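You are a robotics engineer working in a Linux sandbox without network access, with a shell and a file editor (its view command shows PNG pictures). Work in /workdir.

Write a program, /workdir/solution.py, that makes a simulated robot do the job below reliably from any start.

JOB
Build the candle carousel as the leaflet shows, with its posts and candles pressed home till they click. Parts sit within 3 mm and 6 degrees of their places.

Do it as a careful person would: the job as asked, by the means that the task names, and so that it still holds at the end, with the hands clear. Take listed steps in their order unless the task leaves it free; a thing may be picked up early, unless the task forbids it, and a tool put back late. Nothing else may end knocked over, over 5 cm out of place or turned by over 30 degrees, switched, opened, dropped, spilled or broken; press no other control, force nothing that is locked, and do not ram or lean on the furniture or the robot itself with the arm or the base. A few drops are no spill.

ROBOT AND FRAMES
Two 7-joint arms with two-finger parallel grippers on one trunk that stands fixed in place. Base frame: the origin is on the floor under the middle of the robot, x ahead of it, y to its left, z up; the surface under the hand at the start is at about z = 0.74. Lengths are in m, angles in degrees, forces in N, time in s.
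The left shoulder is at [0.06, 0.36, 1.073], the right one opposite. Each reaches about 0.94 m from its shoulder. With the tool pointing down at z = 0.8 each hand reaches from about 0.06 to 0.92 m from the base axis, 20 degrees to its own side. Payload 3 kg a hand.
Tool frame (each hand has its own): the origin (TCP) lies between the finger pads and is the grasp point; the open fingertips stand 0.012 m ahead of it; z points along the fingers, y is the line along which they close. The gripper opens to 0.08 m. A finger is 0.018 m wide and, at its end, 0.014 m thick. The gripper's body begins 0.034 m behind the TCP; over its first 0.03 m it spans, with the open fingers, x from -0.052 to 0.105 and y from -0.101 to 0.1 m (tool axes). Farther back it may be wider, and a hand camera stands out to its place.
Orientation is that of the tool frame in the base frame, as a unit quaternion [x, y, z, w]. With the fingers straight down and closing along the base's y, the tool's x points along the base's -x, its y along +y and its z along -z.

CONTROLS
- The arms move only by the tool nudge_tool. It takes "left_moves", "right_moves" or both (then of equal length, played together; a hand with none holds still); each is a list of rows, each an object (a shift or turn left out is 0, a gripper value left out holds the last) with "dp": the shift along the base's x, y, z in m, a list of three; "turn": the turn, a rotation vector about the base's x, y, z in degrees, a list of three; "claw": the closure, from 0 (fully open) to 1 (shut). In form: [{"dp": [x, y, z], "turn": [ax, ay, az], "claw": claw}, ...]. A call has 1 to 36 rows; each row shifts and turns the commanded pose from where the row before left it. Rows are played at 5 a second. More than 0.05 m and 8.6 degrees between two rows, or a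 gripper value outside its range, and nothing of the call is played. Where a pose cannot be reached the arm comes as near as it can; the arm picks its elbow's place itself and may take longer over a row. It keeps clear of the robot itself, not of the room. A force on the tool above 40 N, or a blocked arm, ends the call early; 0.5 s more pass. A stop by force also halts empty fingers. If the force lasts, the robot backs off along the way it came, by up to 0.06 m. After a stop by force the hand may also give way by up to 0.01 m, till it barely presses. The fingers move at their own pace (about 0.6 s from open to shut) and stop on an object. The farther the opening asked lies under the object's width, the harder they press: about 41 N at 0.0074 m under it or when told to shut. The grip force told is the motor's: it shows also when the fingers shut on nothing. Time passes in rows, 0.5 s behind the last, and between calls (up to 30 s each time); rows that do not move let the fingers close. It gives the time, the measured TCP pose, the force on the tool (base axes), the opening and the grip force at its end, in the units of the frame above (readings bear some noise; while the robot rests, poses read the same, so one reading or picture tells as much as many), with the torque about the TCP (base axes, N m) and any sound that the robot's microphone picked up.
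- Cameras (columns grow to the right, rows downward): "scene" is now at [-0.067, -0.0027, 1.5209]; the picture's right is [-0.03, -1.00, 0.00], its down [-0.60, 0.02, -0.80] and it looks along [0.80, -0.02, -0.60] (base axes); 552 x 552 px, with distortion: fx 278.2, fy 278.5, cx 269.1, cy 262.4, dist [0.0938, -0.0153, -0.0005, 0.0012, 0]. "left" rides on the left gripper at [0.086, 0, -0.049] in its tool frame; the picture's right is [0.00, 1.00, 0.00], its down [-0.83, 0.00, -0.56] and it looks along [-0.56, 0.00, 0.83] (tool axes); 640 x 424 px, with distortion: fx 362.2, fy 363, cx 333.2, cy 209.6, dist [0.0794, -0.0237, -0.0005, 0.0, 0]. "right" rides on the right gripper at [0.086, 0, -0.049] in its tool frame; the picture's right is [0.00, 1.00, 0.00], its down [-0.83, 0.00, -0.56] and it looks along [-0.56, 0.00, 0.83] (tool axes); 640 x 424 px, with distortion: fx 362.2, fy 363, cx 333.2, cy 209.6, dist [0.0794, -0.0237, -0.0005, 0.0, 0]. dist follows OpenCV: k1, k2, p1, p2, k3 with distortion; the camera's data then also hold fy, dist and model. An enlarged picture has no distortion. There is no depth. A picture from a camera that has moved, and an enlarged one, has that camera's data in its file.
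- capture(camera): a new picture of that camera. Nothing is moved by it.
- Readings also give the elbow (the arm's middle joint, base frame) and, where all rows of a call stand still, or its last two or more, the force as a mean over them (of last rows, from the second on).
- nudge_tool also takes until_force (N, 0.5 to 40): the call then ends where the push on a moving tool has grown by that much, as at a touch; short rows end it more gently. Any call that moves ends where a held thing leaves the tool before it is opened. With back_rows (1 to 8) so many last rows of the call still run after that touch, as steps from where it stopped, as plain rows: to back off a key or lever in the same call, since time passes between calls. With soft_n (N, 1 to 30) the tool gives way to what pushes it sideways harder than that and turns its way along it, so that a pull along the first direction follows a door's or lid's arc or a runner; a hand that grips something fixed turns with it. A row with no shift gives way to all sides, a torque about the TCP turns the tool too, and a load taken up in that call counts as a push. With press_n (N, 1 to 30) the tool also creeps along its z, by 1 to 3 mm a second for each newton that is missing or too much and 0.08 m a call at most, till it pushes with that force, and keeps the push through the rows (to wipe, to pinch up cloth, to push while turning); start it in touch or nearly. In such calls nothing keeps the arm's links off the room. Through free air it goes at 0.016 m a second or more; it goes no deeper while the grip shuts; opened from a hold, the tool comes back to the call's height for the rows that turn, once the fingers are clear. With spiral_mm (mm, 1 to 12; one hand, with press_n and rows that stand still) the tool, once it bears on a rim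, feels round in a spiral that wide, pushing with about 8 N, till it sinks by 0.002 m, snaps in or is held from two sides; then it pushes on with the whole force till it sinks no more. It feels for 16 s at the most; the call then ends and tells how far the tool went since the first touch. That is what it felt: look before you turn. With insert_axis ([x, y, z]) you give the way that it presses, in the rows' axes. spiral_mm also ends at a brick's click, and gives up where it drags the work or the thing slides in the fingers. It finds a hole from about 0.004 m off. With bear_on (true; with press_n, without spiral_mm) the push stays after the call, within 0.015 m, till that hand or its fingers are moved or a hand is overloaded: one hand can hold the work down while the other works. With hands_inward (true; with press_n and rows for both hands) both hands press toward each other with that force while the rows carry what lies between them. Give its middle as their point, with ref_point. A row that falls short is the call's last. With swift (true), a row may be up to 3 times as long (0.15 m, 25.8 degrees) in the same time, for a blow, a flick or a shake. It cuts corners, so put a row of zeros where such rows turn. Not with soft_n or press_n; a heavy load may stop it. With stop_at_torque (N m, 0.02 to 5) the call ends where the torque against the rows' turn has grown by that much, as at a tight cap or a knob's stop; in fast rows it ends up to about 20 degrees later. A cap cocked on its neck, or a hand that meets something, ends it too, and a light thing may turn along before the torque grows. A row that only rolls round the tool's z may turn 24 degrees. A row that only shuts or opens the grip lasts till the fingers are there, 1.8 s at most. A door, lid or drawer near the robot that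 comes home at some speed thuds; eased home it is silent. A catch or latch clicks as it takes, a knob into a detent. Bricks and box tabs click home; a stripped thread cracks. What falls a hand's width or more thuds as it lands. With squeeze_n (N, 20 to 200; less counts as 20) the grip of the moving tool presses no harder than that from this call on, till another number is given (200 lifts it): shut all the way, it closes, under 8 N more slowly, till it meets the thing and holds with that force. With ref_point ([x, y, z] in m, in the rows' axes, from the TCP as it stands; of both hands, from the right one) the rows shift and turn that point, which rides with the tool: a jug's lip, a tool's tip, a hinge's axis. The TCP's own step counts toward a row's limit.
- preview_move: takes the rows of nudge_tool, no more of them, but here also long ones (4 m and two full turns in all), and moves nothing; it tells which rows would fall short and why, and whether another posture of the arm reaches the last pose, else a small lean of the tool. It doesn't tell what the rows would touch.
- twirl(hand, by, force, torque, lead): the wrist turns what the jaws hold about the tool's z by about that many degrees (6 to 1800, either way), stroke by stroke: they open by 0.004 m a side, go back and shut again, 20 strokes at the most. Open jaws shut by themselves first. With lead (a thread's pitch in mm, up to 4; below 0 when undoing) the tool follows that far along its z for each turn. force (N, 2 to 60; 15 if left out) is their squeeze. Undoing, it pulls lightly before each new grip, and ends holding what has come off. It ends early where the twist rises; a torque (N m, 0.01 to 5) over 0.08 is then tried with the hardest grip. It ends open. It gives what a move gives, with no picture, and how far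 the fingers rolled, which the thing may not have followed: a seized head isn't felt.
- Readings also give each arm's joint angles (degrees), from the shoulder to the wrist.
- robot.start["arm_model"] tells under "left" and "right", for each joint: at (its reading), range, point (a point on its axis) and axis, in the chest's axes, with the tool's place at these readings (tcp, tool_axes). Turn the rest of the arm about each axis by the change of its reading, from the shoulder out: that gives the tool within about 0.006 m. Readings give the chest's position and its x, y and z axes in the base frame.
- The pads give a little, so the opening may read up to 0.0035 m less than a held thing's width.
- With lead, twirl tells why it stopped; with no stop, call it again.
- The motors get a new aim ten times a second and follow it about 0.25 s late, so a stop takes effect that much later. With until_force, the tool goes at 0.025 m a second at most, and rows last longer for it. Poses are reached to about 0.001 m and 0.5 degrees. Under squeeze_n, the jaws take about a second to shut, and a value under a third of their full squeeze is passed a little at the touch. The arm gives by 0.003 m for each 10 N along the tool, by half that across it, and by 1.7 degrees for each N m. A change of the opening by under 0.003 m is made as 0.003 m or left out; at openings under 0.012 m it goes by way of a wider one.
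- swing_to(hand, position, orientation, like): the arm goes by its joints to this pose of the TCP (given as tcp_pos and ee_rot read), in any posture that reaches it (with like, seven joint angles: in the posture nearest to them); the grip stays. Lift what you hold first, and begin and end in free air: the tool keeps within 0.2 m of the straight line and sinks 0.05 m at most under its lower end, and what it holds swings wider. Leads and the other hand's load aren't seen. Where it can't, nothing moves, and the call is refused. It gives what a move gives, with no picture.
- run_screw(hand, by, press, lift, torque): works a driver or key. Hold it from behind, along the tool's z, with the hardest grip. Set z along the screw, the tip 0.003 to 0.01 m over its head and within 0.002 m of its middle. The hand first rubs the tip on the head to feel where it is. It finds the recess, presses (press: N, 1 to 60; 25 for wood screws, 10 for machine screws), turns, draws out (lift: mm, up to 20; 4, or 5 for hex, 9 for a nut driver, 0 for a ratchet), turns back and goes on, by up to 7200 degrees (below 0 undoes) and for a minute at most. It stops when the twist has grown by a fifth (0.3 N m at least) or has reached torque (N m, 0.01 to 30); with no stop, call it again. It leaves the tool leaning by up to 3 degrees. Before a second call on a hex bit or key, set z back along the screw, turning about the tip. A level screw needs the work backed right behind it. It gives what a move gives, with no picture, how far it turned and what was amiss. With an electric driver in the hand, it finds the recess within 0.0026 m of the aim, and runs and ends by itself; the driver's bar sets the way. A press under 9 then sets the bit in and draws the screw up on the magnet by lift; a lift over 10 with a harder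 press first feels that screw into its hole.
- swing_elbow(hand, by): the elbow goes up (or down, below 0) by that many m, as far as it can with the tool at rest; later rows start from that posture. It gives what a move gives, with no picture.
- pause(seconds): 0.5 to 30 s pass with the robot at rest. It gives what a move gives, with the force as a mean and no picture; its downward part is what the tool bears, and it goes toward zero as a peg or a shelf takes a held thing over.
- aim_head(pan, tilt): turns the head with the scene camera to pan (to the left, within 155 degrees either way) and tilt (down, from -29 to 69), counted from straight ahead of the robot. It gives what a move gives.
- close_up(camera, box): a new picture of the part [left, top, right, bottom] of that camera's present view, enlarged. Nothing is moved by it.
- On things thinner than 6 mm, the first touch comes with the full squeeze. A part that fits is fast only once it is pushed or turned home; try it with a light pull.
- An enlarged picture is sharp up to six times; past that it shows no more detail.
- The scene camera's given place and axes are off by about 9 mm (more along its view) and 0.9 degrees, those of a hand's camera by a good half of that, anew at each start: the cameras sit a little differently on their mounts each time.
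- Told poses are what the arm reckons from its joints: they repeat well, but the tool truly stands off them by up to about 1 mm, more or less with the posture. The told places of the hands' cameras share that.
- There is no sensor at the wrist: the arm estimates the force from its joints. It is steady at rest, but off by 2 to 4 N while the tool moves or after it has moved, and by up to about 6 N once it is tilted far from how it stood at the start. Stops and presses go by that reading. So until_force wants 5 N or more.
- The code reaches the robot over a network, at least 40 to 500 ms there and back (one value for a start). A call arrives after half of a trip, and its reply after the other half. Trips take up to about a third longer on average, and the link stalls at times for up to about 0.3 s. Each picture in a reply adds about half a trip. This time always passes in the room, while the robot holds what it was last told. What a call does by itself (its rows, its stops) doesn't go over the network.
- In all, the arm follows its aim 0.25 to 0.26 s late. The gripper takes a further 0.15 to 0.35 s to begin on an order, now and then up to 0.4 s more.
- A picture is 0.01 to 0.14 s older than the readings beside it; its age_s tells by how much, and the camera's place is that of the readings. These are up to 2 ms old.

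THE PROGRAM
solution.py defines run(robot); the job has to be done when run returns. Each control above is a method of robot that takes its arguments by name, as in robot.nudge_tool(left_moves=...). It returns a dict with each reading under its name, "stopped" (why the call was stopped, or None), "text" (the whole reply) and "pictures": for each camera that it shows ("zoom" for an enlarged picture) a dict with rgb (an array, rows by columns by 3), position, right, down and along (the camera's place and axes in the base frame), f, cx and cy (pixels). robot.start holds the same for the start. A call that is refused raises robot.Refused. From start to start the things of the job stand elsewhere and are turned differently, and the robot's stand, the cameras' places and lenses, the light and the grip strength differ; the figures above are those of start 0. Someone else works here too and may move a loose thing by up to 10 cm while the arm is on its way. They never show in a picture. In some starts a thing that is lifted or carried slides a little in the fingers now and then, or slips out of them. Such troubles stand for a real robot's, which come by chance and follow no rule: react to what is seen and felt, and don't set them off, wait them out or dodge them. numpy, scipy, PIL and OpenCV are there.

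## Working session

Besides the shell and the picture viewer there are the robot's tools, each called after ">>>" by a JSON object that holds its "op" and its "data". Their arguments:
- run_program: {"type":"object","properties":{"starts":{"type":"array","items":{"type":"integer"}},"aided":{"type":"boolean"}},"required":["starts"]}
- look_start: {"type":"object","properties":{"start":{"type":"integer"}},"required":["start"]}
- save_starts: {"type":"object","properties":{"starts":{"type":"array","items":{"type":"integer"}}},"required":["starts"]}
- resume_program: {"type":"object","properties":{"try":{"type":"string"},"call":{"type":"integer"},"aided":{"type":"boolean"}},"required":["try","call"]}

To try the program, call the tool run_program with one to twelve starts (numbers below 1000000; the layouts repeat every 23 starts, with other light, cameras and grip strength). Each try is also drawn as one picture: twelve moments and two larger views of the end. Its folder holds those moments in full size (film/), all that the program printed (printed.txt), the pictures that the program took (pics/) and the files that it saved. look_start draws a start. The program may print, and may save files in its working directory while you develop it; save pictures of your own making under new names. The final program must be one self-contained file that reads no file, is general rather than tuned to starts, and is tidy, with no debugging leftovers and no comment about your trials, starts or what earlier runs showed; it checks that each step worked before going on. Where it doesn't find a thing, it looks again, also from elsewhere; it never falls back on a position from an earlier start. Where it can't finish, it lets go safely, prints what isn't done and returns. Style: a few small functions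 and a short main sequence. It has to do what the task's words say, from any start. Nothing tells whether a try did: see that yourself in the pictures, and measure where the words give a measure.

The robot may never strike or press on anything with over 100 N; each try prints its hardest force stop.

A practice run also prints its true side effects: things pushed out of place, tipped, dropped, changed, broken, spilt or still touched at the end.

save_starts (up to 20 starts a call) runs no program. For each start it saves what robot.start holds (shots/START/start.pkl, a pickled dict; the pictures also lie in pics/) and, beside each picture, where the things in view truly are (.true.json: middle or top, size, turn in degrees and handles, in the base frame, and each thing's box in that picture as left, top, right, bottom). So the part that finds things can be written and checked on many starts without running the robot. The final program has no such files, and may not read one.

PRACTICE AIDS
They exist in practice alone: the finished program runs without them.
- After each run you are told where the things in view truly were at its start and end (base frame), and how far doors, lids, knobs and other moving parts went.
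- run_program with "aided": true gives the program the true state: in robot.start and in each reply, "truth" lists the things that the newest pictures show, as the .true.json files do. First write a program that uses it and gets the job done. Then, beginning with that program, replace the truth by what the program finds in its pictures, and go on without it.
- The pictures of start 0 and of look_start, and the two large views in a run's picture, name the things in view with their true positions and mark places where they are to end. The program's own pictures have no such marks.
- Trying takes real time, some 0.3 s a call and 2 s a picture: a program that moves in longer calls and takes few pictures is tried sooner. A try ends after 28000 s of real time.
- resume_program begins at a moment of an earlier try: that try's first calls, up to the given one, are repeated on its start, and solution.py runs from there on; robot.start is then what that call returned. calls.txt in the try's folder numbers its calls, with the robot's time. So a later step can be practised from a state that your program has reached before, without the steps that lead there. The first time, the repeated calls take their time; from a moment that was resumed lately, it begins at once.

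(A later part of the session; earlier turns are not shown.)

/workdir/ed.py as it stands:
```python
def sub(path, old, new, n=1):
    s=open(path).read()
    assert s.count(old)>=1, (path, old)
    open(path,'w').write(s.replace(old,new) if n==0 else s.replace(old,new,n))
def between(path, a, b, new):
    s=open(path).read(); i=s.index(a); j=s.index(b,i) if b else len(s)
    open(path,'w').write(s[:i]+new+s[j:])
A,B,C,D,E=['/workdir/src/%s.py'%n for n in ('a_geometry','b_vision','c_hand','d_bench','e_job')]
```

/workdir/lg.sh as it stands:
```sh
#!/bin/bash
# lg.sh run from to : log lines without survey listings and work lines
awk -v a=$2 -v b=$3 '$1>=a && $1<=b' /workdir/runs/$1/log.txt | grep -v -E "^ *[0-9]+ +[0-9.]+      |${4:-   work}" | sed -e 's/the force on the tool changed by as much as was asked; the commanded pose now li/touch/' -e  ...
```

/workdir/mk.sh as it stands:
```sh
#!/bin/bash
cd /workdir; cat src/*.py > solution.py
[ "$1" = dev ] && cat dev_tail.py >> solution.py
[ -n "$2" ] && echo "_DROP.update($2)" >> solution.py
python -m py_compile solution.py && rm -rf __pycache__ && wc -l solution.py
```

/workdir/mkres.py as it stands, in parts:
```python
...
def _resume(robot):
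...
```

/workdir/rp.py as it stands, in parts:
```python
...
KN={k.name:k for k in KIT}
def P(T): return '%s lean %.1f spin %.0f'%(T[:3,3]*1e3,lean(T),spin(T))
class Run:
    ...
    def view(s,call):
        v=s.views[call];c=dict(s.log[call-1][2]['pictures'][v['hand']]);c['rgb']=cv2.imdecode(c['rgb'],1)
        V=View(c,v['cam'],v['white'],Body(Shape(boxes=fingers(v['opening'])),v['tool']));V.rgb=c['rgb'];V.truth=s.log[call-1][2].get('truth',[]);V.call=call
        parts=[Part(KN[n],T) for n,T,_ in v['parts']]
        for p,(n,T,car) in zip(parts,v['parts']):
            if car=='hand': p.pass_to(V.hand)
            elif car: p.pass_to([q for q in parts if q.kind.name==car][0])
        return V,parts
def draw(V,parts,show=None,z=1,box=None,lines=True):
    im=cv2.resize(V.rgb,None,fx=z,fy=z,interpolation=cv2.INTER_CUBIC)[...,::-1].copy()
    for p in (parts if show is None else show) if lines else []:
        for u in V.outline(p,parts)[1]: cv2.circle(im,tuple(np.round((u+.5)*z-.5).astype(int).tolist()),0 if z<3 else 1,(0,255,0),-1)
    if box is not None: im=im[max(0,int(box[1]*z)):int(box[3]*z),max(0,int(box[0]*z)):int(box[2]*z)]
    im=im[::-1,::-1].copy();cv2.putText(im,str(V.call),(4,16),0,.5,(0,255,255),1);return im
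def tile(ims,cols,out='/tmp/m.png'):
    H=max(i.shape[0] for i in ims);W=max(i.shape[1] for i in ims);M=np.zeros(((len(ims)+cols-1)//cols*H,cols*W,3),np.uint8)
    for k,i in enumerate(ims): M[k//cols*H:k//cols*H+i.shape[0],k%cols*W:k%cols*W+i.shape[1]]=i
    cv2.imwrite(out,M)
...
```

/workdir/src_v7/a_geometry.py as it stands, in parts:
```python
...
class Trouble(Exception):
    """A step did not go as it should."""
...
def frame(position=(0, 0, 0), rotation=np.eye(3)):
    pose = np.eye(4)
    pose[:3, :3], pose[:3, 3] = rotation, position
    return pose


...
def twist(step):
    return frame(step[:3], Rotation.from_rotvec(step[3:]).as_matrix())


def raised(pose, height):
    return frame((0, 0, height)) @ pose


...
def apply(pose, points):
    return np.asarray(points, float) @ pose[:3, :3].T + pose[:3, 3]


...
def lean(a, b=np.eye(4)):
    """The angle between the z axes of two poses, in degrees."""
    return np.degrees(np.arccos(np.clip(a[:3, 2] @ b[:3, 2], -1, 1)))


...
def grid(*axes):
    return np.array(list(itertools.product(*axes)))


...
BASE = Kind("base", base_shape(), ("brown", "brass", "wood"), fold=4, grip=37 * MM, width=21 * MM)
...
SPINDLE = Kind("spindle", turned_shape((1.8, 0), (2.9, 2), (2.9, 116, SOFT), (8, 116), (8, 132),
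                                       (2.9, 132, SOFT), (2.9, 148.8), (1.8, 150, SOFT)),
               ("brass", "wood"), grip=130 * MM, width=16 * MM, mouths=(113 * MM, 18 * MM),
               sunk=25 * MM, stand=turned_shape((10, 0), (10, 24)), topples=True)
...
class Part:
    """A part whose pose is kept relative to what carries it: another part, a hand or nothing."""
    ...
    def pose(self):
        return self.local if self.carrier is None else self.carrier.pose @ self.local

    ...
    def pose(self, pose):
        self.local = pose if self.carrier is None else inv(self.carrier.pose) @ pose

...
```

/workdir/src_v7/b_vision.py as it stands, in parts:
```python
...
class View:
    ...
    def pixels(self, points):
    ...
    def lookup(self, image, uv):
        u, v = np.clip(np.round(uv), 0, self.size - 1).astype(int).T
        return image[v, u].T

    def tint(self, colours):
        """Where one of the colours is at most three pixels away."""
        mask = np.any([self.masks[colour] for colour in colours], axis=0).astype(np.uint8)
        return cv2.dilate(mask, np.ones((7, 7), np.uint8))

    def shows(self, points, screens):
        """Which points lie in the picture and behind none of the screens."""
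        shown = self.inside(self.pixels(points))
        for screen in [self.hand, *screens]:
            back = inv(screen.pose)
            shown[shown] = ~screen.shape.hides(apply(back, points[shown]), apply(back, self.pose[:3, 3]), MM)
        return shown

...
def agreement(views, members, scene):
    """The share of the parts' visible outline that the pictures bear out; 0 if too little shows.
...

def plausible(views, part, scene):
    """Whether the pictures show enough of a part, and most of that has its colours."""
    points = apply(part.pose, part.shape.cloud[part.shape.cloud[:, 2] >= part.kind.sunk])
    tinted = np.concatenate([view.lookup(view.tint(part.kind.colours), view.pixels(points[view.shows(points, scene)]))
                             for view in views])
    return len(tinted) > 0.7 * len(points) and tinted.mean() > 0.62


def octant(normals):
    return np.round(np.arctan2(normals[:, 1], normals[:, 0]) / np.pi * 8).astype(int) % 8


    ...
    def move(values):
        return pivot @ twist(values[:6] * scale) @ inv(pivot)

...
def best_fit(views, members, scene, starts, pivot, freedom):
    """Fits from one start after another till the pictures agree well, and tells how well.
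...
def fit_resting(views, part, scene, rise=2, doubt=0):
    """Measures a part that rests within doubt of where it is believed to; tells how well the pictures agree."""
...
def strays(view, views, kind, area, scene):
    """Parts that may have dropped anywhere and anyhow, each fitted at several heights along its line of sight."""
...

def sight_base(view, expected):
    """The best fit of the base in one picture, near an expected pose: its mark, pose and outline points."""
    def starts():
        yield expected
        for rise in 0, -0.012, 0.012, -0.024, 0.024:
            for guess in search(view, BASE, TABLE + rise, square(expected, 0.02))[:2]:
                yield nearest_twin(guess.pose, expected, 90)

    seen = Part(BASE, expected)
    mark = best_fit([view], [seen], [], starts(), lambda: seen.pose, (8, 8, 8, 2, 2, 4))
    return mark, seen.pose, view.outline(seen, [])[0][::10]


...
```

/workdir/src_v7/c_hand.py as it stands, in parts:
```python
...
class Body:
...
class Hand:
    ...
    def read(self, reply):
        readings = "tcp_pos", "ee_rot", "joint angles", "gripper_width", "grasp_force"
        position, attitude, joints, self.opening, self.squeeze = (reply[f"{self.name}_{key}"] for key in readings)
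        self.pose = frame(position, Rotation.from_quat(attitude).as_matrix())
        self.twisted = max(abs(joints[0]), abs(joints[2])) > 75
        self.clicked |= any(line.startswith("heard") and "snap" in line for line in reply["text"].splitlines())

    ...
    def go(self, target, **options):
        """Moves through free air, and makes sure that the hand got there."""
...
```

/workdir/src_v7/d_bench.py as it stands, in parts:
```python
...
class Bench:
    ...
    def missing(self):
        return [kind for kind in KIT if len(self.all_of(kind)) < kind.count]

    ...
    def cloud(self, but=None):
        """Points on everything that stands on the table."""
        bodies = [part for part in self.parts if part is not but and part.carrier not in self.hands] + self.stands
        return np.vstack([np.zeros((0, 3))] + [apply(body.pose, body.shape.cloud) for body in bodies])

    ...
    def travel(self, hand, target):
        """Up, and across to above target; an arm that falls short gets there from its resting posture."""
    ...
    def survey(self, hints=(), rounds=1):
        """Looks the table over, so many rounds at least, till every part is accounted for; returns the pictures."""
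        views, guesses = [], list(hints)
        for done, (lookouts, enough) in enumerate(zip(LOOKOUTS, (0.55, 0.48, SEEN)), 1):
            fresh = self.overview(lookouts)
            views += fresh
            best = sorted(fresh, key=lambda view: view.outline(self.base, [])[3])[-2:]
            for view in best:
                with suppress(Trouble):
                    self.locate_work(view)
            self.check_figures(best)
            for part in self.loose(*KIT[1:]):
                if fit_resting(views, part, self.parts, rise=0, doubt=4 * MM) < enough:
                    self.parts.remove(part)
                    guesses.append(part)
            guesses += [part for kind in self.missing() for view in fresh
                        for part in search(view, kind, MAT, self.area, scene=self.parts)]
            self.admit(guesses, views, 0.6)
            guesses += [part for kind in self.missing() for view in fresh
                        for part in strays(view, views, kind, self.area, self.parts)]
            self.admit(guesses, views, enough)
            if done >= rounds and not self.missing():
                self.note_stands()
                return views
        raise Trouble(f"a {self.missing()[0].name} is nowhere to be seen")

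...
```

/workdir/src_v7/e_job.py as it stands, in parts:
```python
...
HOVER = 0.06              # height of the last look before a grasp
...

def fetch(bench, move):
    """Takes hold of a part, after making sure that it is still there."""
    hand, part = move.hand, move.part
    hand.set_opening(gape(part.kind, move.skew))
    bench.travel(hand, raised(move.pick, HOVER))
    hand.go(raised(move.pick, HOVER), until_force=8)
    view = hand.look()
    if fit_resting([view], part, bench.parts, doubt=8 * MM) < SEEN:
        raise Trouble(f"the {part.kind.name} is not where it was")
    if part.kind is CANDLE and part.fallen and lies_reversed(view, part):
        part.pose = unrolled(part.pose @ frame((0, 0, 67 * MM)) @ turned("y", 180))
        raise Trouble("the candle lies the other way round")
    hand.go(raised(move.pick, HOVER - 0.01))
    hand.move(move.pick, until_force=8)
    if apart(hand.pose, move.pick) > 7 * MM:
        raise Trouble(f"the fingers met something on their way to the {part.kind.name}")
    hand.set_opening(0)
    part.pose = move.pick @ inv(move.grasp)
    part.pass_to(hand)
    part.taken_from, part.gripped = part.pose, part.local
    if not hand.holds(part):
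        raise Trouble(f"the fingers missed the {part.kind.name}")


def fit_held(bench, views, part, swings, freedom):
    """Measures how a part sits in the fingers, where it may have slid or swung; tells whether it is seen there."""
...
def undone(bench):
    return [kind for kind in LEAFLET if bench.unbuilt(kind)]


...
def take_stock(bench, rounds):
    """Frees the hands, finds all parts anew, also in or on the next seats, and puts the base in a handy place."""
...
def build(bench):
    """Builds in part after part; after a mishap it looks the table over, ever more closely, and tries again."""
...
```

```bash
cd /workdir; cat runs/044_start41/log.txt | cut -c1-330 | grep -v -E "^ +File|\^|~" | head -50
```

```text
   2  601.8 TRUTH {'name': 'brass spindle', 'centre': [0.569, 0.122, 0.829], 'size': [0.016, 0.016, 0.15], 'yaw': -94.0, 'tilt': 18, 'foot_top_z': [0.754, 0.904]}
  22  626.6    work [609.  -27.7 739.5] lean 0.1 spin -1 0.95 vs truth [-1.   0.3 -0. ]
  22  626.6    work [608.9 -27.9 739.6] lean 0.1 spin -0 0.84 vs truth [-1.1  0.1  0.1]
  22  626.6    figures 3 [ 0.3  0.4 23.6] lean 0.2 spin 119 ['0.81', '0.71', '0.81']
  46  690.5    work [609.  -28.1 739.5] lean 0.1 spin -0 0.84 vs truth [-1.  -0.1  0. ]
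  46  690.5    work [608.9 -27.9 739.8] lean 0.1 spin -0 0.76 vs truth [-1.1  0.1  0.3]
  46  690.5    figures 3 [ 0.2  0.3 23.7] lean 0.5 spin 118 ['0.00', '0.52', '0.83']
  46  690.5 survey 8 views 204s
  46  690.5      base [608.9 -27.9 739.8] lean 0.1 spin -0 0.83 vs truth [-1.1  0.1  0.3]
  46  690.5      cross [609.8 -28.2 863.1] lean 0.1 spin -46 0.62 vs truth [-0.2 -0.2 -1.9]
  46  690.5      vane wheel [ 681.6 -328.4  745.9] lean 0.5 spin 39 0.92 vs truth [-1.3 -0.2 -0.1]
  46  690.5      post [655.2 -74.9 759.8] lean 0.1 spin -0 0.81 seated
  46  690.5      turntable [609.1 -27.6 763.5] lean 0.4 spin 118 0.85 seated
  46  690.5      post [655.9  18.4 759.7] lean 0.1 spin -106 0.84 seated
  46  690.5      post [561.9 -74.3 760. ] lean 0.1 spin -61 0.84 seated
  46  690.5      post [562.5  19.1 759.9] lean 0.1 spin -76 0.81 seated
  46  690.5      fir [640.  -28.8 769.5] lean 0.4 spin 42 0.74 seated
  46  690.5      fir [594.6  -0.2 769.7] lean 0.4 spin 12 0.66 seated
  46  690.5      snowman [592.5 -53.9 769.3] lean 0.4 spin -123 0.81 seated
  46  690.5      candle [ 546.1 -384.   745.6] lean 0.0 spin 0 0.74 vs truth [-0.9  0.   2.6]
  46  690.5      candle [ 554.2 -204.4  745.1] lean 0.0 spin 0 0.75 vs truth [-0.8 -0.4  2.1]
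  46  690.5      candle [ 551.5 -264.1  746.2] lean 0.1 spin 0 0.72 vs truth [-0.5 -0.1  3.2]
  46  690.5      candle [ 548.8 -323.9  745. ] lean 0.0 spin 0 0.69 vs truth [-1.2  0.1  2. ]
  46  690.5      spindle [ 633.2 -247.9  750.6] lean 89.4 spin -59 0.59 vs truth [ 103.  -434.1  -77.7]
  46  690.5 base at [608.9 -27.9 739.8] lean 0.1 spin -0
  46  690.5 TRUTH {'name': 'brass spindle', 'centre': [0.569, 0.122, 0.829], 'size': [0.016, 0.016, 0.15], 'yaw': -94.0, 'tilt': 18, 'foot_top_z': [0.754, 0.904]}
  46  690.5 TROUBLE in plan_move no hand can bring a spindle to its seat
  46  690.5 TROUBLE in build_in no hand can bring a spindle to its seat
Traceback (most recent call last):
<run_path>.Trouble: no hand can bring a spindle to its seat
  46  690.5 END cpu 218
```

```bash
cd /workdir; cat > t_jam.py <<'E'
from rp import *
R=Run('044_start41')
calls=sorted(R.views); print(calls)
Vs=[R.view(c)[0] for c in calls]
parts=[p for p in R.view(calls[-1])[1] if p.kind is not SPINDLE]
stands=[Body(KN[n].stand,T) for n,T in R.views[calls[0]]['stands']]
def jammed(views, kind, stand, scene):
    part, mouth = Part(kind, stand.pose), frame(apply(stand.pose, (0, 0, stand.shape.height)))
    starts = [mouth @ twist(np.radians([0, 0, 0, *tilt])) @ frame((0, 0, -0.7 * stand.shape.height))
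              for tilt in sorted(grid(*[range(-24, 25, 8)] * 2, [0]), key=norm)]
    m=best_fit(views, [part], scene, starts, lambda: mouth, (2, 2, 5, 5, 5, 0))
    return part,m
st=[s for s in stands if s.shape is SPINDLE.stand][0]
t=time.process_time();p,m=jammed(Vs[:4],SPINDLE,st,parts);print(P(p.pose),m,p.middle*1e3-[569,122,829],time.process_time()-t)
m=fit_resting(Vs[:4],p,parts,rise=5);print(P(p.pose),m,p.middle*1e3-[569,122,829],plausible(Vs[:4],p,parts))
def share(views,part,scene):
    points = apply(part.pose, part.shape.cloud[part.shape.cloud[:, 2] >= part.kind.sunk])
    return [round(float(np.concatenate([v.lookup(v.tint(c), v.pixels(points[v.shows(points, scene)])) for v in views]).mean()),2) for c in (part.kind.colours[:1],part.kind.colours)]
print('true',share(Vs[:4],p,parts))
f=Part(SPINDLE,np.eye(4))
best=[]
for v in Vs[2:4]+Vs[6:]:
    for g in strays(v,Vs,SPINDLE,[(0.6,0.75),(-0.4,-0.2)],parts):
        m=fit_resting(Vs,g,parts,rise=5); best.append((m,g))
for m,g in sorted(best,key=first)[-4:]: print('false',P(g.pose),'%.2f'%m,share(Vs,g,parts),plausible(Vs,g,parts))
tile([draw(Vs[0],parts+[p],[p]),draw(Vs[1],parts+[p],[p]),draw(Vs[2],parts+[g],[g]),draw(Vs[7],parts+[g],[g])],2)
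E
python t_jam.py
```

```text
[6, 10, 18, 22, 30, 34, 42, 46]
[585.7 140.8 755.1] lean 19.7 spin 1 0.5820694295751875 [ 0.2 -0.5 -3.3] 11.259845717000001
[584.5 138.7 757. ] lean 18.1 spin -0 0.8795860238814022 [-0.5 -0.2 -0.8] True
true [0.64, 1.0]
false [ 632.1 -246.9  749.2] lean 87.8 spin -64 0.46 [0.02, 0.77] True
false [ 705.6 -378.3  752. ] lean 90.2 spin 121 0.51 [0.01, 1.0] True
false [ 735.5 -411.5  749.3] lean 88.2 spin 125 0.52 [0.03, 0.98] True
false [ 583.8 -315.5  751.1] lean 88.9 spin -10 0.58 [0.0, 0.97] False
```

View /tmp/m.png

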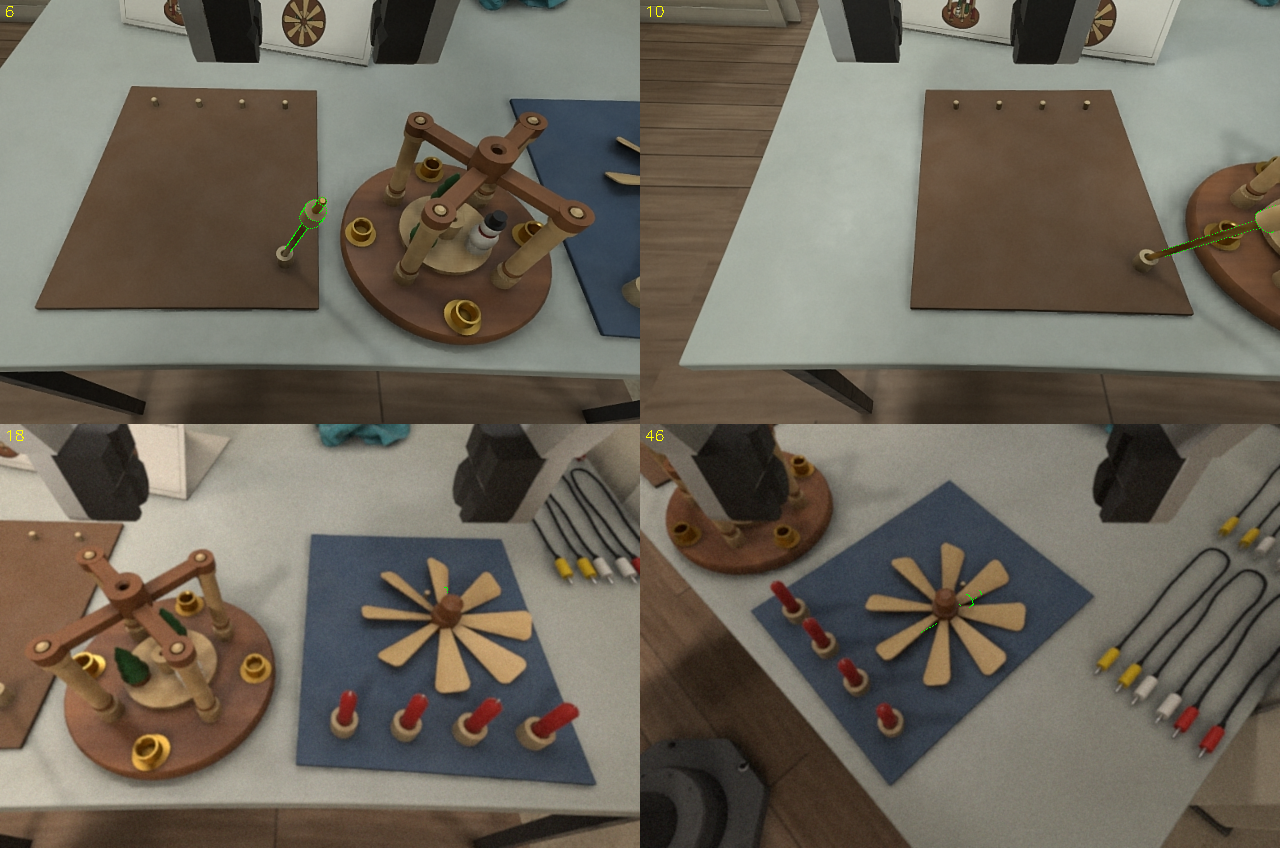

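```bash
cd /workdir; ls runs/*/log.pkl | wc -l; cat > t_col.py <<'E'
from rp import *
import re,collections
def share(views,part,scene):
    points = apply(part.pose, part.shape.cloud[part.shape.cloud[:, 2] >= part.kind.sunk])
    return [round(float(np.concatenate([v.lookup(v.tint(c), v.pixels(points[v.shows(points, scene)])) for v in views]).mean()),2) for c in (part.kind.colours[:1],part.kind.colours)]
res=collections.defaultdict(list)
for d in sorted(glob.glob('runs/0[34]*/log.pkl')):
    name=d.split('/')[1]
    try: R=Run(name+'/../'+name)
    except Exception as e: continue
    calls=sorted(R.views)
    for m in re.finditer(r'^ *(\d+) +[\d.]+ survey (\d+) views',open(R.dir+'/log.txt').read(),re.M):
        c,n=int(m[1]),int(m[2]); before=[x for x in calls if x<=c][-n:]; after=[x for x in calls if x>c]
        if not after: continue
        try:
            Vs=[R.view(x)[0] for x in before]; parts=R.view(after[0])[1]
        except Exception as e: continue
        for p in parts:
            if p.carrier is None and len(p.kind.colours)>1 and p.kind is not BASE:
                a=agreement(Vs,[p],parts)
                if a>0.45: res[p.kind.name].append((share(Vs,p,parts),round(a,2),bool(p.fallen),name,c))
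for k,v in res.items():
    v.sort(); print(k,len(v),'fallen',sum(x[2] for x in v)); [print('   ',x) for x in v[:4]]; print('   fallen:',[x[0] for x in v if x[2]][:6])
E
timeout 550 python t_col.py
```

```text
86
vane wheel 55 fallen 0
    ([0.98, 0.98], np.float64(0.86), False, '039_start139', 93)
    ([0.98, 0.98], np.float64(0.89), False, '035_start100', 92)
    ([0.98, 0.98], np.float64(0.9), False, '035_start100', 122)
    ([0.99, 0.99], np.float64(0.84), False, '031_start75', 92)
   fallen: []
spindle 49 fallen 0
    ([nan, nan], np.float64(0.89), False, '031_start69', 87)
    ([nan, nan], np.float64(0.91), False, '031_start70', 92)
    ([nan, nan], np.float64(0.86), False, '031_start72', 87)
    ([nan, nan], np.float64(0.89), False, '031_start73', 87)
   fallen: []
snowman 42 fallen 0
    ([nan, nan], np.float64(0.88), False, '031_start69', 87)
    ([nan, nan], np.float64(0.87), False, '031_start70', 92)
    ([nan, nan], np.float64(0.84), False, '031_start72', 87)
    ([nan, nan], np.float64(0.87), False, '031_start73', 87)
   fallen: []
turntable 40 fallen 0
    ([nan, nan], np.float64(0.85), False, '031_start69', 87)
    ([nan, nan], np.float64(0.89), False, '031_start70', 92)
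    ([nan, nan], np.float64(0.9), False, '031_start72', 87)
    ([nan, nan], np.float64(0.77), False, '031_start73', 87)
   fallen: []/workdir/t_col.py:5: RuntimeWarning: Mean of empty slice.
  return [round(float(np.concatenate([v.lookup(v.tint(c), v.pixels(points[v.shows(points, scene)])) for v in views]).mean()),2) for c in (part.kind.colours[:1],part.kind.colours)]
numpy/_core/_methods.py:144: RuntimeWarning: invalid value encountered in scalar divide
  ret = ret.dtype.type(ret / rcount)
```

```bash
cd /workdir; sed -i 's/res\[p.kind.name\].append((share(Vs,p,parts)/res[p.kind.name].append((share(Vs,p,[q for q in parts if q is not p])/; s#runs/0\[34\]\*/log.pkl#runs/0[234]*/log.pkl#' t_col.py; timeout 570 python t_col.py 2>&1 | grep -v Warn
```

```text
vane wheel 115 fallen 0
    ([0.82, 0.92], np.float64(0.89), False, '024_start32', 117)
    ([0.82, 0.93], np.float64(0.81), False, '021_start9', 143)
    ([0.82, 0.93], np.float64(0.93), False, '021_start9', 80)
    ([0.83, 0.93], np.float64(0.95), False, '023_start9', 80)
   fallen: []
spindle 98 fallen 0
    ([0.56, 1.0], np.float64(0.87), False, '028_start49', 80)
    ([0.61, 1.0], np.float64(0.77), False, '035_start96', 86)
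    ([0.62, 0.99], np.float64(0.82), False, '041_start15', 86)
    ([0.62, 1.0], np.float64(0.86), False, '041_start15', 288)
   fallen: []
snowman 78 fallen 0
    ([0.92, 0.92], np.float64(0.76), False, '043_start41', 87)
    ([0.95, 0.95], np.float64(0.76), False, '024_start24', 205)
    ([0.96, 0.96], np.float64(0.75), False, '024_start24', 86)
    ([0.96, 0.96], np.float64(0.77), False, '041_start22', 92)
   fallen: []
turntable 74 fallen 0
    ([0.99, 0.99], np.float64(0.85), False, '024_start32', 83)
    ([0.99, 0.99], np.float64(0.85), False, '024_start32', 117)
    ([1.0, 1.0], np.float64(0.69), False, '023_start6', 81)
    ([1.0, 1.0], np.float64(0.74), False, '028_start28', 80)
   fallen: []
```

```bash
cd /workdir; cat > /tmp/e1.py <<'E'
from ed import *
between(B,'def plausible(','def octant(','''def plausible(views, part, scene):
    """Whether the pictures show enough of a part, most of that in its colours and much in the most telling one."""
    points = apply(part.pose, part.shape.cloud[part.shape.cloud[:, 2] >= part.kind.sunk])
    shown = [(view, view.pixels(points[view.shows(points, scene)])) for view in views]
    tinted, telling = (np.concatenate([view.lookup(view.tint(colours), uv) for view, uv in shown])
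                       for colours in (part.kind.colours, part.kind.colours[:1]))
    return len(tinted) > 0.7 * len(points) and tinted.mean() > 0.62 and telling.mean() > 0.25


''')
sub(B,'def sight_base(','''def jammed(views, kind, stand, scene):
    """A part that may have dropped back onto its stand, and stuck there aslant."""
    part, mouth = Part(kind, stand.pose), frame(apply(stand.pose, (0, 0, stand.shape.height)))
    starts = [mouth @ twist(np.radians([0, 0, 0, *tilt, 0])) @ frame((0, 0, -0.6 * stand.shape.height))
              for tilt in sorted(grid(*[range(-24, 25, 8)] * 2), key=norm)]
    best_fit(views, [part], scene, starts, lambda: frame(part.middle), (4, 4, 5, 8, 8, 8))
    return part


def sight_base(''')
sub(D,'''                        for part in strays(view, views, kind, self.area, self.parts)]
''','''                        for part in strays(view, views, kind, self.area, self.parts)]
            guesses += [jammed(fresh, kind, stand, self.parts) for kind in self.missing()
                        for stand in self.stands if stand.shape is kind.stand]
''')
sub(E,'def fetch(','''def above(part, pose, height):
    """A pose drawn back from a part: along its axis or, if it has fallen, straight up."""
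    return raised(pose, height) if part.fallen else frame(height * part.pose[:3, 2]) @ pose


def fetch(''')
sub(E,'''    """Takes hold of a part, after making sure that it is still there."""''','''    """Takes hold of a part, after making sure that it is still there; one that leans is drawn off its stand."""''')
sub(E,'bench.travel(hand, raised(move.pick, HOVER))','bench.travel(hand, above(part, move.pick, HOVER))')
sub(E,'hand.go(raised(move.pick, HOVER), until_force=8)','hand.go(above(part, move.pick, HOVER), until_force=8)')
sub(E,'hand.go(raised(move.pick, HOVER - 0.01))','hand.go(above(part, move.pick, HOVER - 0.01))')
sub(E,'''        raise Trouble(f"the fingers missed the {part.kind.name}")
''','''        raise Trouble(f"the fingers missed the {part.kind.name}")
    if part.kind.stand and 6 < lean(part.pose) < 45:
        hand.go(above(part, hand.pose, part.kind.stand.height))
''')
E
python /tmp/e1.py; diff -r src_v7 src | grep -c '^[<>]'; grep -n -w "above" src/*.py
cat > /tmp/extra.py <<'E'
def _run(robot):
    bench,steps=_resume(robot)
    take_stock(bench,1)
    build(bench)
    print('undone',[k.name for k in undone(bench)])
E
python mkres.py 043_start41 350 /tmp/extra.py
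```

```text
35
src/d_bench.py:61:        """The height at which the hand and its load get to above target, clear of all that stands about."""
src/d_bench.py:75:        """Up, and across to above target; an arm that falls short gets there from its resting posture."""
src/e_job.py:175:def above(part, pose, height):
src/e_job.py:184:    bench.travel(hand, above(part, move.pick, HOVER))
src/e_job.py:185:    hand.go(above(part, move.pick, HOVER), until_force=8)
src/e_job.py:192:    hand.go(above(part, move.pick, HOVER - 0.01))
src/e_job.py:203:        hand.go(above(part, hand.pose, part.kind.stand.height))
src/e_job.py:262:    for above, below in zip(stops, stops[1:]):
src/e_job.py:263:        if not align(bench, hand, part, seat, above):
src/e_job.py:266:        hand.move(raised(target, above - below - 2 * MM) @ inv(part.local))
1567 solution.py
```

```bash
cd /workdir; sed -i 's/\babove(part, /off_part(part, /' src/e_job.py; grep -n off_part src/e_job.py; awk 'length>120' src/*.py; python mkres.py 043_start41 350 /tmp/extra.py
```

```text
175:def off_part(part, pose, height):
184:    bench.travel(hand, off_part(part, move.pick, HOVER))
185:    hand.go(off_part(part, move.pick, HOVER), until_force=8)
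192:    hand.go(off_part(part, move.pick, HOVER - 0.01))
203:        hand.go(off_part(part, hand.pose, part.kind.stand.height))
1567 solution.py
```

>>> {"op": "resume_program", "data": {"try": "042_start41", "call": 353, "aided": true}}

```text
start 41: the program ran to its end; ended at 2654 s after 850 calls; force stops 1, the hardest at 40 N; side effects: carousel spindle on the floor; picture: runs/045_start41/film.png
truly, at the start (base frame, m): carousel base middle [0.688, -0.026, 0.758], turned -91.0 degrees; carousel turntable middle [0.676, 0.155, 0.761], turned -90.0 degrees; wooden snowman middle [0.752, 0.178, 0.773], turned -97.0 degrees; wooden fir middle [0.576, 0.275, 0.773], turned -90.0 degrees; wooden fir middle [0.576, 0.213, 0.773], turned -90.0 degrees; top cross middle [0.689, 0.331, 0.758], turned 54.0 degrees; brass spindle middle [0.588, 0.139, 0.821], turned -90.0 degrees; vane wheel middle [0.683, -0.328, 0.769], turned -96.0 degrees; turned post middle [0.826, 0.327, 0.804], turned -90.0 degrees; turned post middle [0.826, 0.267, 0.804], turned -90.0 degrees; turned post middle [0.826, 0.207, 0.804], turned -90.0 degrees; turned post middle [0.826, 0.147, 0.804], turned -90.0 degrees; slim candle middle [0.555, -0.204, 0.781], turned -93.0 degrees; slim candle middle [0.552, -0.264, 0.781], turned -93.0 degrees; slim candle middle [0.55, -0.324, 0.781], turned -93.0 degrees; slim candle middle [0.547, -0.384, 0.781], turned -93.0 degrees
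truly, at the end (base frame, m): carousel base middle [0.62, -0.032, 0.758], turned -93.0 degrees; carousel turntable middle [0.62, -0.032, 0.779], turned -34.0 degrees; wooden snowman middle [0.603, -0.057, 0.797], turned 142.0 degrees; wooden fir middle [0.651, -0.034, 0.797], turned -44.0 degrees; wooden fir middle [0.65, 0.013, 0.775], turned 46.0 degrees; top cross middle [0.62, -0.032, 0.877], turned -3.0 degrees; vane wheel middle [0.683, -0.328, 0.769], turned -96.0 degrees; turned post middle [0.576, 0.017, 0.819], turned 162.0 degrees; turned post middle [0.571, -0.076, 0.819], turned -168.0 degrees; turned post middle [0.665, -0.081, 0.819], turned -78.0 degrees; turned post middle [0.669, 0.012, 0.819], turned 161.0 degrees; slim candle middle [0.555, -0.204, 0.781], turned -93.0 degrees; slim candle middle [0.552, -0.264, 0.781], turned -93.0 degrees; slim candle middle [0.55, -0.324, 0.781], turned -93.0 degrees; slim candle middle [0.547, -0.384, 0.781], turned -93.0 degrees; navy parts board middle [0.676, -0.3, 0.752], turned -93.0 degrees
Setback: the left hand was stopped on its way.
Setback: the fingers missed the spindle.
Setback: a spindle is nowhere to be seen.
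Setback: a spindle is nowhere to be seen.
Setback: the spindle is not where it was.
Setback: the right hand was stopped on its way.
Setback: no hand can bring a fir to its seat.
Setback: no hand can bring a fir to its seat.
Setback: no hand can bring a fir to its seat.
Setback: no hand can bring a fir to its seat.
Setback: no hand can bring a fir to its seat.
Setback: no hand can bring a fir to its seat.
Setback: no hand can bring a fir to its seat.
undone ['fir', 'spindle', 'candle', 'vane wheel']
```

```bash
cd /workdir; python ev.py 045_start41 | head -50; ./lg.sh 045_start41 0 330 | head -70
```

```text
== 045_start41
2 ** MOVED brass spindle [0. 0. 0.] now [569. 122. 829.] tilt 18
58 ** FELL brass spindle [ -5.1 -15. -30.4] now [559. 101. 821.] tilt 10
59 ** MOVED brass spindle [-140. -71. -385.] now [419. 30. 436.] tilt 4
59 TROUBLE in inspect the left hand was stopped on its way
60 ** MOVED brass spindle [ 31. 73. -429.] now [450. 103. 7.] tilt 87
107 DETOUR True right spindle tool to [546.3 210.6 756.7] lean 157.5 spin 90
115 -> stopped in row 1 (right hand): the force on the tool passed its limit at 40 N (the readings are from after the [] [0.6128, -0.1235, 0.7892] [-1.1, -1.2, 2.8] 0.0129
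116 TROUBLE in fetch the fingers missed the spindle
192 TROUBLE in survey a spindle is nowhere to be seen
267 TROUBLE in survey a spindle is nowhere to be seen
316 DETOUR True right spindle tool to [ 746.3 -124.1 760.7] lean 162.5 spin 90
321 TROUBLE in fetch the spindle is not where it was
396 DETOUR True right spindle tool to [ 746.3 -124.1 759.8] lean 162.5 spin 90
405 ** MOVED carousel turntable [ 8. -2. 0.] now [620. -32. 779.] tilt 0
405 ** MOVED top cross [ 8. -2. 0.] now [620. -32. 877.] tilt 0
405 ** MOVED wooden fir [ 8. -3. 0.] now [651. -34. 797.] tilt 0
405 ** MOVED wooden fir [ 54. 13. -22.] now [650. 13. 775.] tilt 82
405 ** MOVED carousel base [10. -4. 0.] now [620. -32. 758.] tilt 0
405 ** MOVED turned post [10. -1. 0.] now [576. 17. 819.] tilt 0
405 ** MOVED turned post [ 8. -2. 0.] now [571. -76. 819.] tilt 0
405 ** MOVED turned post [ 8. -3. 0.] now [665. -81. 819.] tilt 0
405 ** MOVED turned post [10. -3. 0.] now [669. 12. 819.] tilt 0
405 ** MOVED wooden snowman [ 9. -3. 0.] now [603. -57. 797.] tilt 0
405 TROUBLE in build_in the right hand was stopped on its way
481 TROUBLE in plan_move no hand can bring a fir to its seat
555 TROUBLE in plan_move no hand can bring a fir to its seat
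630 TROUBLE in plan_move no hand can bring a fir to its seat
704 TROUBLE in plan_move no hand can bring a fir to its seat
728 TROUBLE in plan_move no hand can bring a fir to its seat
776 TROUBLE in plan_move no hand can bring a fir to its seat
850 TROUBLE in plan_move no hand can bring a fir to its seat
850 END cpu 5166
 22 627.1 figures 3 [ 0.2 0.3 23.6] lean 0.3 spin 118 ['0.78', '0.72', '0.84']
 22 627.1 survey 4 views 82s
 22 627.1 base at [608.9 -28. 739.8] lean 0.1 spin -0
 23 627.1 CHOOSE True right cross [610. -28.5 863.1] lean 0.1 spin -46 | tool [610. -28.5 887.1] lean 179.9 spin 74 | to [609.1 -27.9 888.8] lean 179.9 spin 75 
 28 663.4 rest cross moved [-0.8 0.4 1.9] lean 0.1 0.76 vs truth [-0.8 -0.2 -0. ]
 31 668.3 fetched [609.2 -28.1 865. ] lean 0.1 spin -46 vs truth [ 0.2 -0.2 -0. ] w 26.7 local [-1. -0.4 24.1] lean 179.8 spin 120 skew 0
 35 671.1 held [-1. 0.6 23.6] lean 179.8 spin 120 0.75 w 26.7 vs truth [-1. -0.3 -0.1] 0.6s
 38 674.1 held [-1. 0.6 23.6] lean 179.8 spin 120 0.80 w 26.7 vs truth [-0.7 -0.5 0.1] 0.7s
 38 674.1 aligned True [-0.4 0.4 19.9] lean 0.1 spin -0 | tool [609.5 -28.7 908.7] lean 179.8 spin 75
 40 677.7 inserted True [-0.1 0.3 -0. ] lean 0.2 spin 0
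 44 680.7 rest cross moved [ 0.2 0.3 -0.1] lean 0.1 0.78 vs truth [-0.4 -0.5 0.5]
 44 680.7 DONE cross left: 0
 49 691.9 CHOOSE True left spindle [585. 138. 756.7] lean 18.1 spin 1 | tool [556.6 109.2 880.3] lean 161.9 spin -106 | to [609.4 -27.8 906.5] lean 180.0 spin -75 
 54 700.6 rest spindle moved [ 0.1 -0.1 0.5] lean 18.1 0.93 vs truth [-0.2 -0.8 -0.5]
 58 706.3 fetched [580.3 132. 779.7] lean 18.2 spin 1 vs truth [ 4.9 14.3 30. ] w 15.8 local [ -0.4 -0.1 130.2] lean 179.8 spin -105 skew 0
 59 706.8 -> row 1 (left hand): the held thing left the tool; the commanded pose is now the measured one [] [0.5516, 0.1032, 0.9124] [2.3, -1.2, 1.1] 0.0
 59 706.8 TROUBLE in inspect the left hand was stopped on its way
 59 706.8 TROUBLE in put the left hand was stopped on its way
 59 706.8 TROUBLE in build_in the left hand was stopped on its way
 60 708.2 -> ['heard: thud, thud'] [0.5517, 0.1033, 0.9124] [2.4, -1.3, 1.6] 0.028
 82 735.1 figures 3 [ 0.2 0.5 23.6] lean 0.5 spin 118 ['0.75', '0.70', '0.85']
 106 800.2 figures 3 [ 0.2 0.4 23.7] lean 0.6 spin 118 ['0.00', '0.50', '0.80']
 106 800.2 survey 8 views 286s
 106 800.2 base at [608.9 -28.1 739.9] lean 0.4 spin -0
 107 800.2 DETOUR True right spindle [ 602.8 -125.4 780. ] lean 90.4 spin 48 | tool [ 612.7 -114.2 787.3] lean 160.3 spin 88 | to [546.3 210.6 756.7] lean 157.5 spin 90 
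 112 839.0 rest spindle moved [-1.1 -8.6 0.6] lean 91.2 0.45 vs truth [ 201.8 -181.3 772. ]
 115 845.4 -> row 1 (right hand): the force on the tool passed its limit at 40 N (the readings are from after the [] [0.6128, -0.1235, 0.7892] [-1.1, -1.2, 2.8] 0.0129
 116 846.6 TROUBLE in fetch the fingers missed the spindle
 116 846.6 TROUBLE in build_in the fingers missed the spindle
 142 885.4 figures 3 [ 0.4 0.3 23.8] lean 0.3 spin 119 ['0.73', '0.74', '0.86']
 166 950.7 figures 3 [ 0.2 0.2 23.8] lean 0.7 spin 119 ['0.00', '0.45', '0.83']
 192 1022.1 figures 3 [ 0.4 0.3 23.8] lean 0.6 spin 119 ['0.50', '0.65', '0.80']
 192 1022.1 TROUBLE in survey a spindle is nowhere to be seen
 216 1083.8 figures 3 [ 0.4 0.4 23.8] lean 0.3 spin 119 ['0.79', '0.74', '0.85']
 241 1151.8 figures 3 [ 0.4 0.1 23.8] lean 0.6 spin 119 ['0.00', '0.54', '0.84']
 267 1221.7 figures 3 [ 0.6 0.3 23.8] lean 0.5 spin 119 ['0.55', '0.73', '0.76']
 267 1221.7 TROUBLE in survey a spindle is nowhere to be seen
 291 1283.5 figures 3 [ 0.4 0.3 23.7] lean 0.3 spin 118 ['0.67', '0.71', '0.84']
 315 1350.5 figures 3 [ 0.5 0.3 23.8] lean 0.5 spin 119 ['0.00', '0.49', '0.83']
 315 1350.5 survey 8 views 288s
 315 1350.5 base at [610.3 -27.1 739.7] lean 0.4 spin 0
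 316 1350.5 DETOUR True right spindle [567.6 -45.6 773.8] lean 87.0 spin 9 | tool [686. -27.1 786.7] lean 163.0 spin -171 | to [ 746.3 -124.1 760.7] lean 162.5 spin 90 
 321 1391.0 rest spindle moved [ 1.1 -1. 0.7] lean 87.4 0.35 vs truth [ 192.6 -137.4 770.9]
 321 1391.0 TROUBLE in fetch the spindle is not where it was
 321 1391.0 TROUBLE in build_in the spindle is not where it was
```

View /workdir/runs/045_start41/film.png

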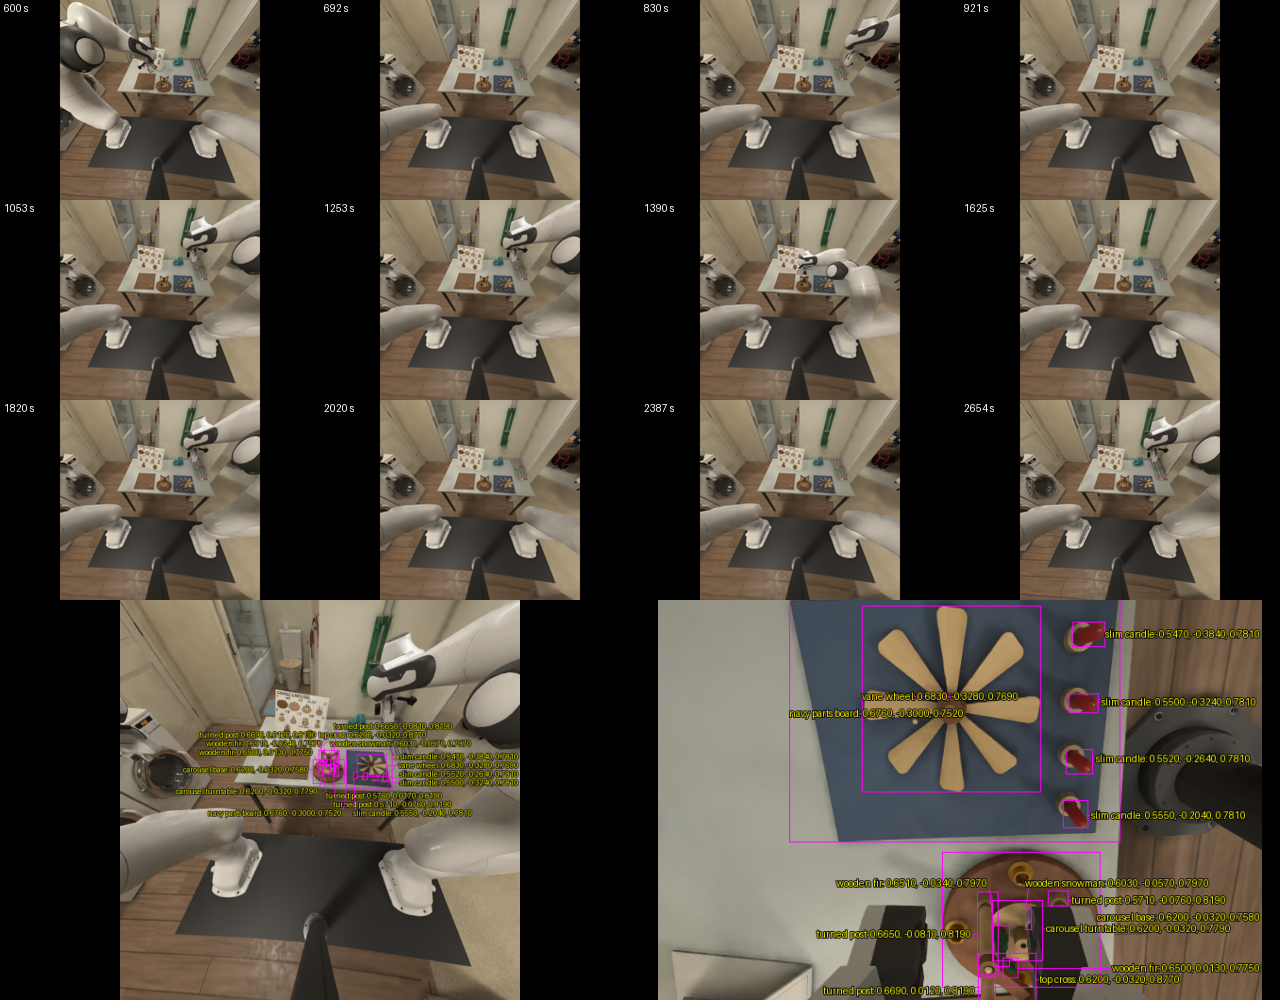

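```bash
cd /workdir; grep -E "spindle \[|rest spindle|fetched" runs/045_start41/log.txt | cut -c1-170; echo; echo "hover marks, all logged runs (kind, lean, mark, error):"; cat > t_hover.py <<'E'
import glob,re,collections,numpy as np
res=collections.defaultdict(list)
for f in sorted(glob.glob('runs/0[234]*/log.txt')):
    for m in re.finditer(r'rest ([a-z ]+) moved \[.*?\] lean ([\d.]+) ([\d.]+) vs truth \[(.*?)\]',open(f).read()):
        e=np.linalg.norm([float(x) for x in m[4].split()]); res[m[1],float(m[2])>45].append((float(m[3]),round(e),f.split('/')[1]))
for k,v in sorted(res.items()):
    good=sorted(x for x in v if x[1]<7); bad=sorted(x for x in v if x[1]>=7)
    print(k,len(good),'true lowest',[(a,c) for a,b,c in good[:4]],'| false',[(a,b) for a,b,c in bad[-6:]])
E
python t_hover.py
```

```text
  22  627.1      spindle [585.  138.  756.7] lean 18.1 spin 1 0.88 vs truth [-0.4 -0.6 -1. ]
  31  668.3   fetched [609.2 -28.1 865. ] lean 0.1 spin -46 vs truth [ 0.2 -0.2 -0. ] w 26.7 local [-1.  -0.4 24.1] lean 179.8 spin 120 skew 0
  49  691.9 CHOOSE True left spindle [585.  138.  756.7] lean 18.1 spin 1 | tool [556.6 109.2 880.3] lean 161.9 spin -106 | to [609.4 -27.8 906.5] lean 180.0 spin -75 
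  54  700.6    rest spindle moved [ 0.1 -0.1  0.5] lean 18.1 0.93 vs truth [-0.2 -0.8 -0.5]
  58  706.3   fetched [580.3 132.  779.7] lean 18.2 spin 1 vs truth [ 4.9 14.3 30. ] w 15.8 local [ -0.4  -0.1 130.2] lean 179.8 spin -105 skew 0
 106  800.2      spindle [ 602.8 -125.4  780. ] lean 90.4 spin 48 0.48 vs truth [ 202.6 -172.3  772.6]
 107  800.2 DETOUR True right spindle [ 602.8 -125.4  780. ] lean 90.4 spin 48 | tool [ 612.7 -114.2  787.3] lean 160.3 spin 88 | to [546.3 210.6 756.7] lean 157.5 spin 9
 112  839.0    rest spindle moved [-1.1 -8.6  0.6] lean 91.2 0.45 vs truth [ 201.8 -181.3  772. ]
 315 1350.5      spindle [567.6 -45.6 773.8] lean 87.0 spin 9 0.49 vs truth [ 191.6 -137.1  770.7]
 316 1350.5 DETOUR True right spindle [567.6 -45.6 773.8] lean 87.0 spin 9 | tool [686.  -27.1 786.7] lean 163.0 spin -171 | to [ 746.3 -124.1  760.7] lean 162.5 spin 90 
 321 1391.0    rest spindle moved [ 1.1 -1.   0.7] lean 87.4 0.35 vs truth [ 192.6 -137.4  770.9]
 395 1565.7      spindle [569.1 -46.6 767.7] lean 86.6 spin 11 0.41 vs truth [ 192.5 -135.1  765.1]
 396 1565.7 DETOUR True right spindle [569.1 -46.6 767.7] lean 86.6 spin 11 | tool [686.6 -23.5 780.7] lean 163.1 spin 171 | to [ 746.3 -124.1  759.8] lean 162.5 spin 90 
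 401 1605.3    rest spindle moved [ 0.3 -9.2  0.2] lean 86.9 0.51 vs truth [ 192.7 -143.3  765. ]
 404 1611.5   fetched [568.  -14.  768.4] lean 87.1 spin -8 vs truth [ 192.1 -127.6  765.2] w 19.0 local [-111.4   -1.1   47.5] lean 109.8 spin -180 skew 20
 481 1788.8      spindle [597.1 -68.2 759. ] lean 72.9 spin 80 0.40 vs truth [ 159.  -100.5  774. ]
 555 1985.1      spindle [652.3 -67.  785.4] lean 92.4 spin 104 0.40 vs truth [184.  -97.3 775.3]
 630 2187.1      spindle [720.5 -53.1 758. ] lean 82.5 spin 133 0.45 vs truth [ 219.6 -101.9  760.8]
 704 2336.1      spindle [713.7 -53.1 763. ] lean 86.4 spin 131 0.49 vs truth [214.3 -99.8 760.8]
 728 2397.8      spindle [715.4 -52.9 764.5] lean 87.5 spin 132 0.55 vs truth [215.6 -99.9 760.8]
 776 2502.4      spindle [716.4 -50.4 764.7] lean 87.6 spin 133 0.53 vs truth [215.6 -98.3 760.8]
 850 2654.2      spindle [718.2 -50.3 764.8] lean 87.7 spin 133 0.53 vs truth [217.5 -98.  760.8]

hover marks, all logged runs (kind, lean, mark, error):
('base', False) 78 true lowest [(0.78, '023_start10'), (0.82, '041_start22'), (0.86, '035_start97'), (0.87, '023_start6')] | false [(0.04, 59), (0.05, 95), (0.06, 70)]
('candle', False) 354 true lowest [(0.48, '041_start22'), (0.49, '029_start53'), (0.49, '024_start26'), (0.5, '037_start122')] | false [(0.0, 446), (0.0, 466), (0.0, 466), (0.16, 475)]
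('candle', True) 7 true lowest [(0.58, '022_start5'), (0.66, '022_start5'), (0.67, '022_start5'), (0.68, '036_start115')] | false [(0.34, 12), (0.58, 7), (0.6, 7), (0.6, 8)]
('cross', False) 156 true lowest [(0.76, '028_start49'), (0.76, '031_start72'), (0.76, '035_start100'), (0.76, '045_start41')] | false [(0.04, 55), (0.05, 86)]
('fir', False) 302 true lowest [(0.13, '033_start74'), (0.43, '023_start11'), (0.53, '039_start140'), (0.55, '031_start78')] | false []
('fir', True) 8 true lowest [(0.7, '033_start74'), (0.72, '033_start74'), (0.77, '041_start15'), (0.77, '033_start74')] | false []
('post', False) 355 true lowest [(0.64, '029_start53'), (0.65, '029_start53'), (0.72, '023_start8'), (0.72, '035_start98')] | false [(0.05, 118)]
('post', True) 25 true lowest [(0.59, '036_start119'), (0.71, '036_start116'), (0.71, '036_start115'), (0.74, '024_start24')] | false []
('snowman', False) 167 true lowest [(0.26, '031_start74'), (0.31, '031_start74'), (0.34, '031_start74'), (0.47, '031_start74')] | false [(0.24, 7)]
('snowman', True) 2 true lowest [(0.64, '029_start53'), (0.86, '029_start53')] | false []
('spindle', False) 146 true lowest [(0.71, '035_start98'), (0.75, '039_start144'), (0.79, '023_start27'), (0.79, '035_start96')] | false [(0.4, 17), (0.49, 17), (0.49, 18)]
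('spindle', True) 2 true lowest [(0.89, '020_start5'), (0.89, '020_start5')] | false [(0.35, 806), (0.45, 818), (0.51, 802)]
('turntable', False) 154 true lowest [(0.79, '035_start98'), (0.8, '038_start148'), (0.8, '029_start56'), (0.8, '039_start140')] | false [(0.03, 63), (0.03, 70)]
('vane wheel', False) 148 true lowest [(0.85, '028_start34'), (0.85, '035_start94'), (0.85, '039_start149'), (0.85, '038_start142')] | false []
```

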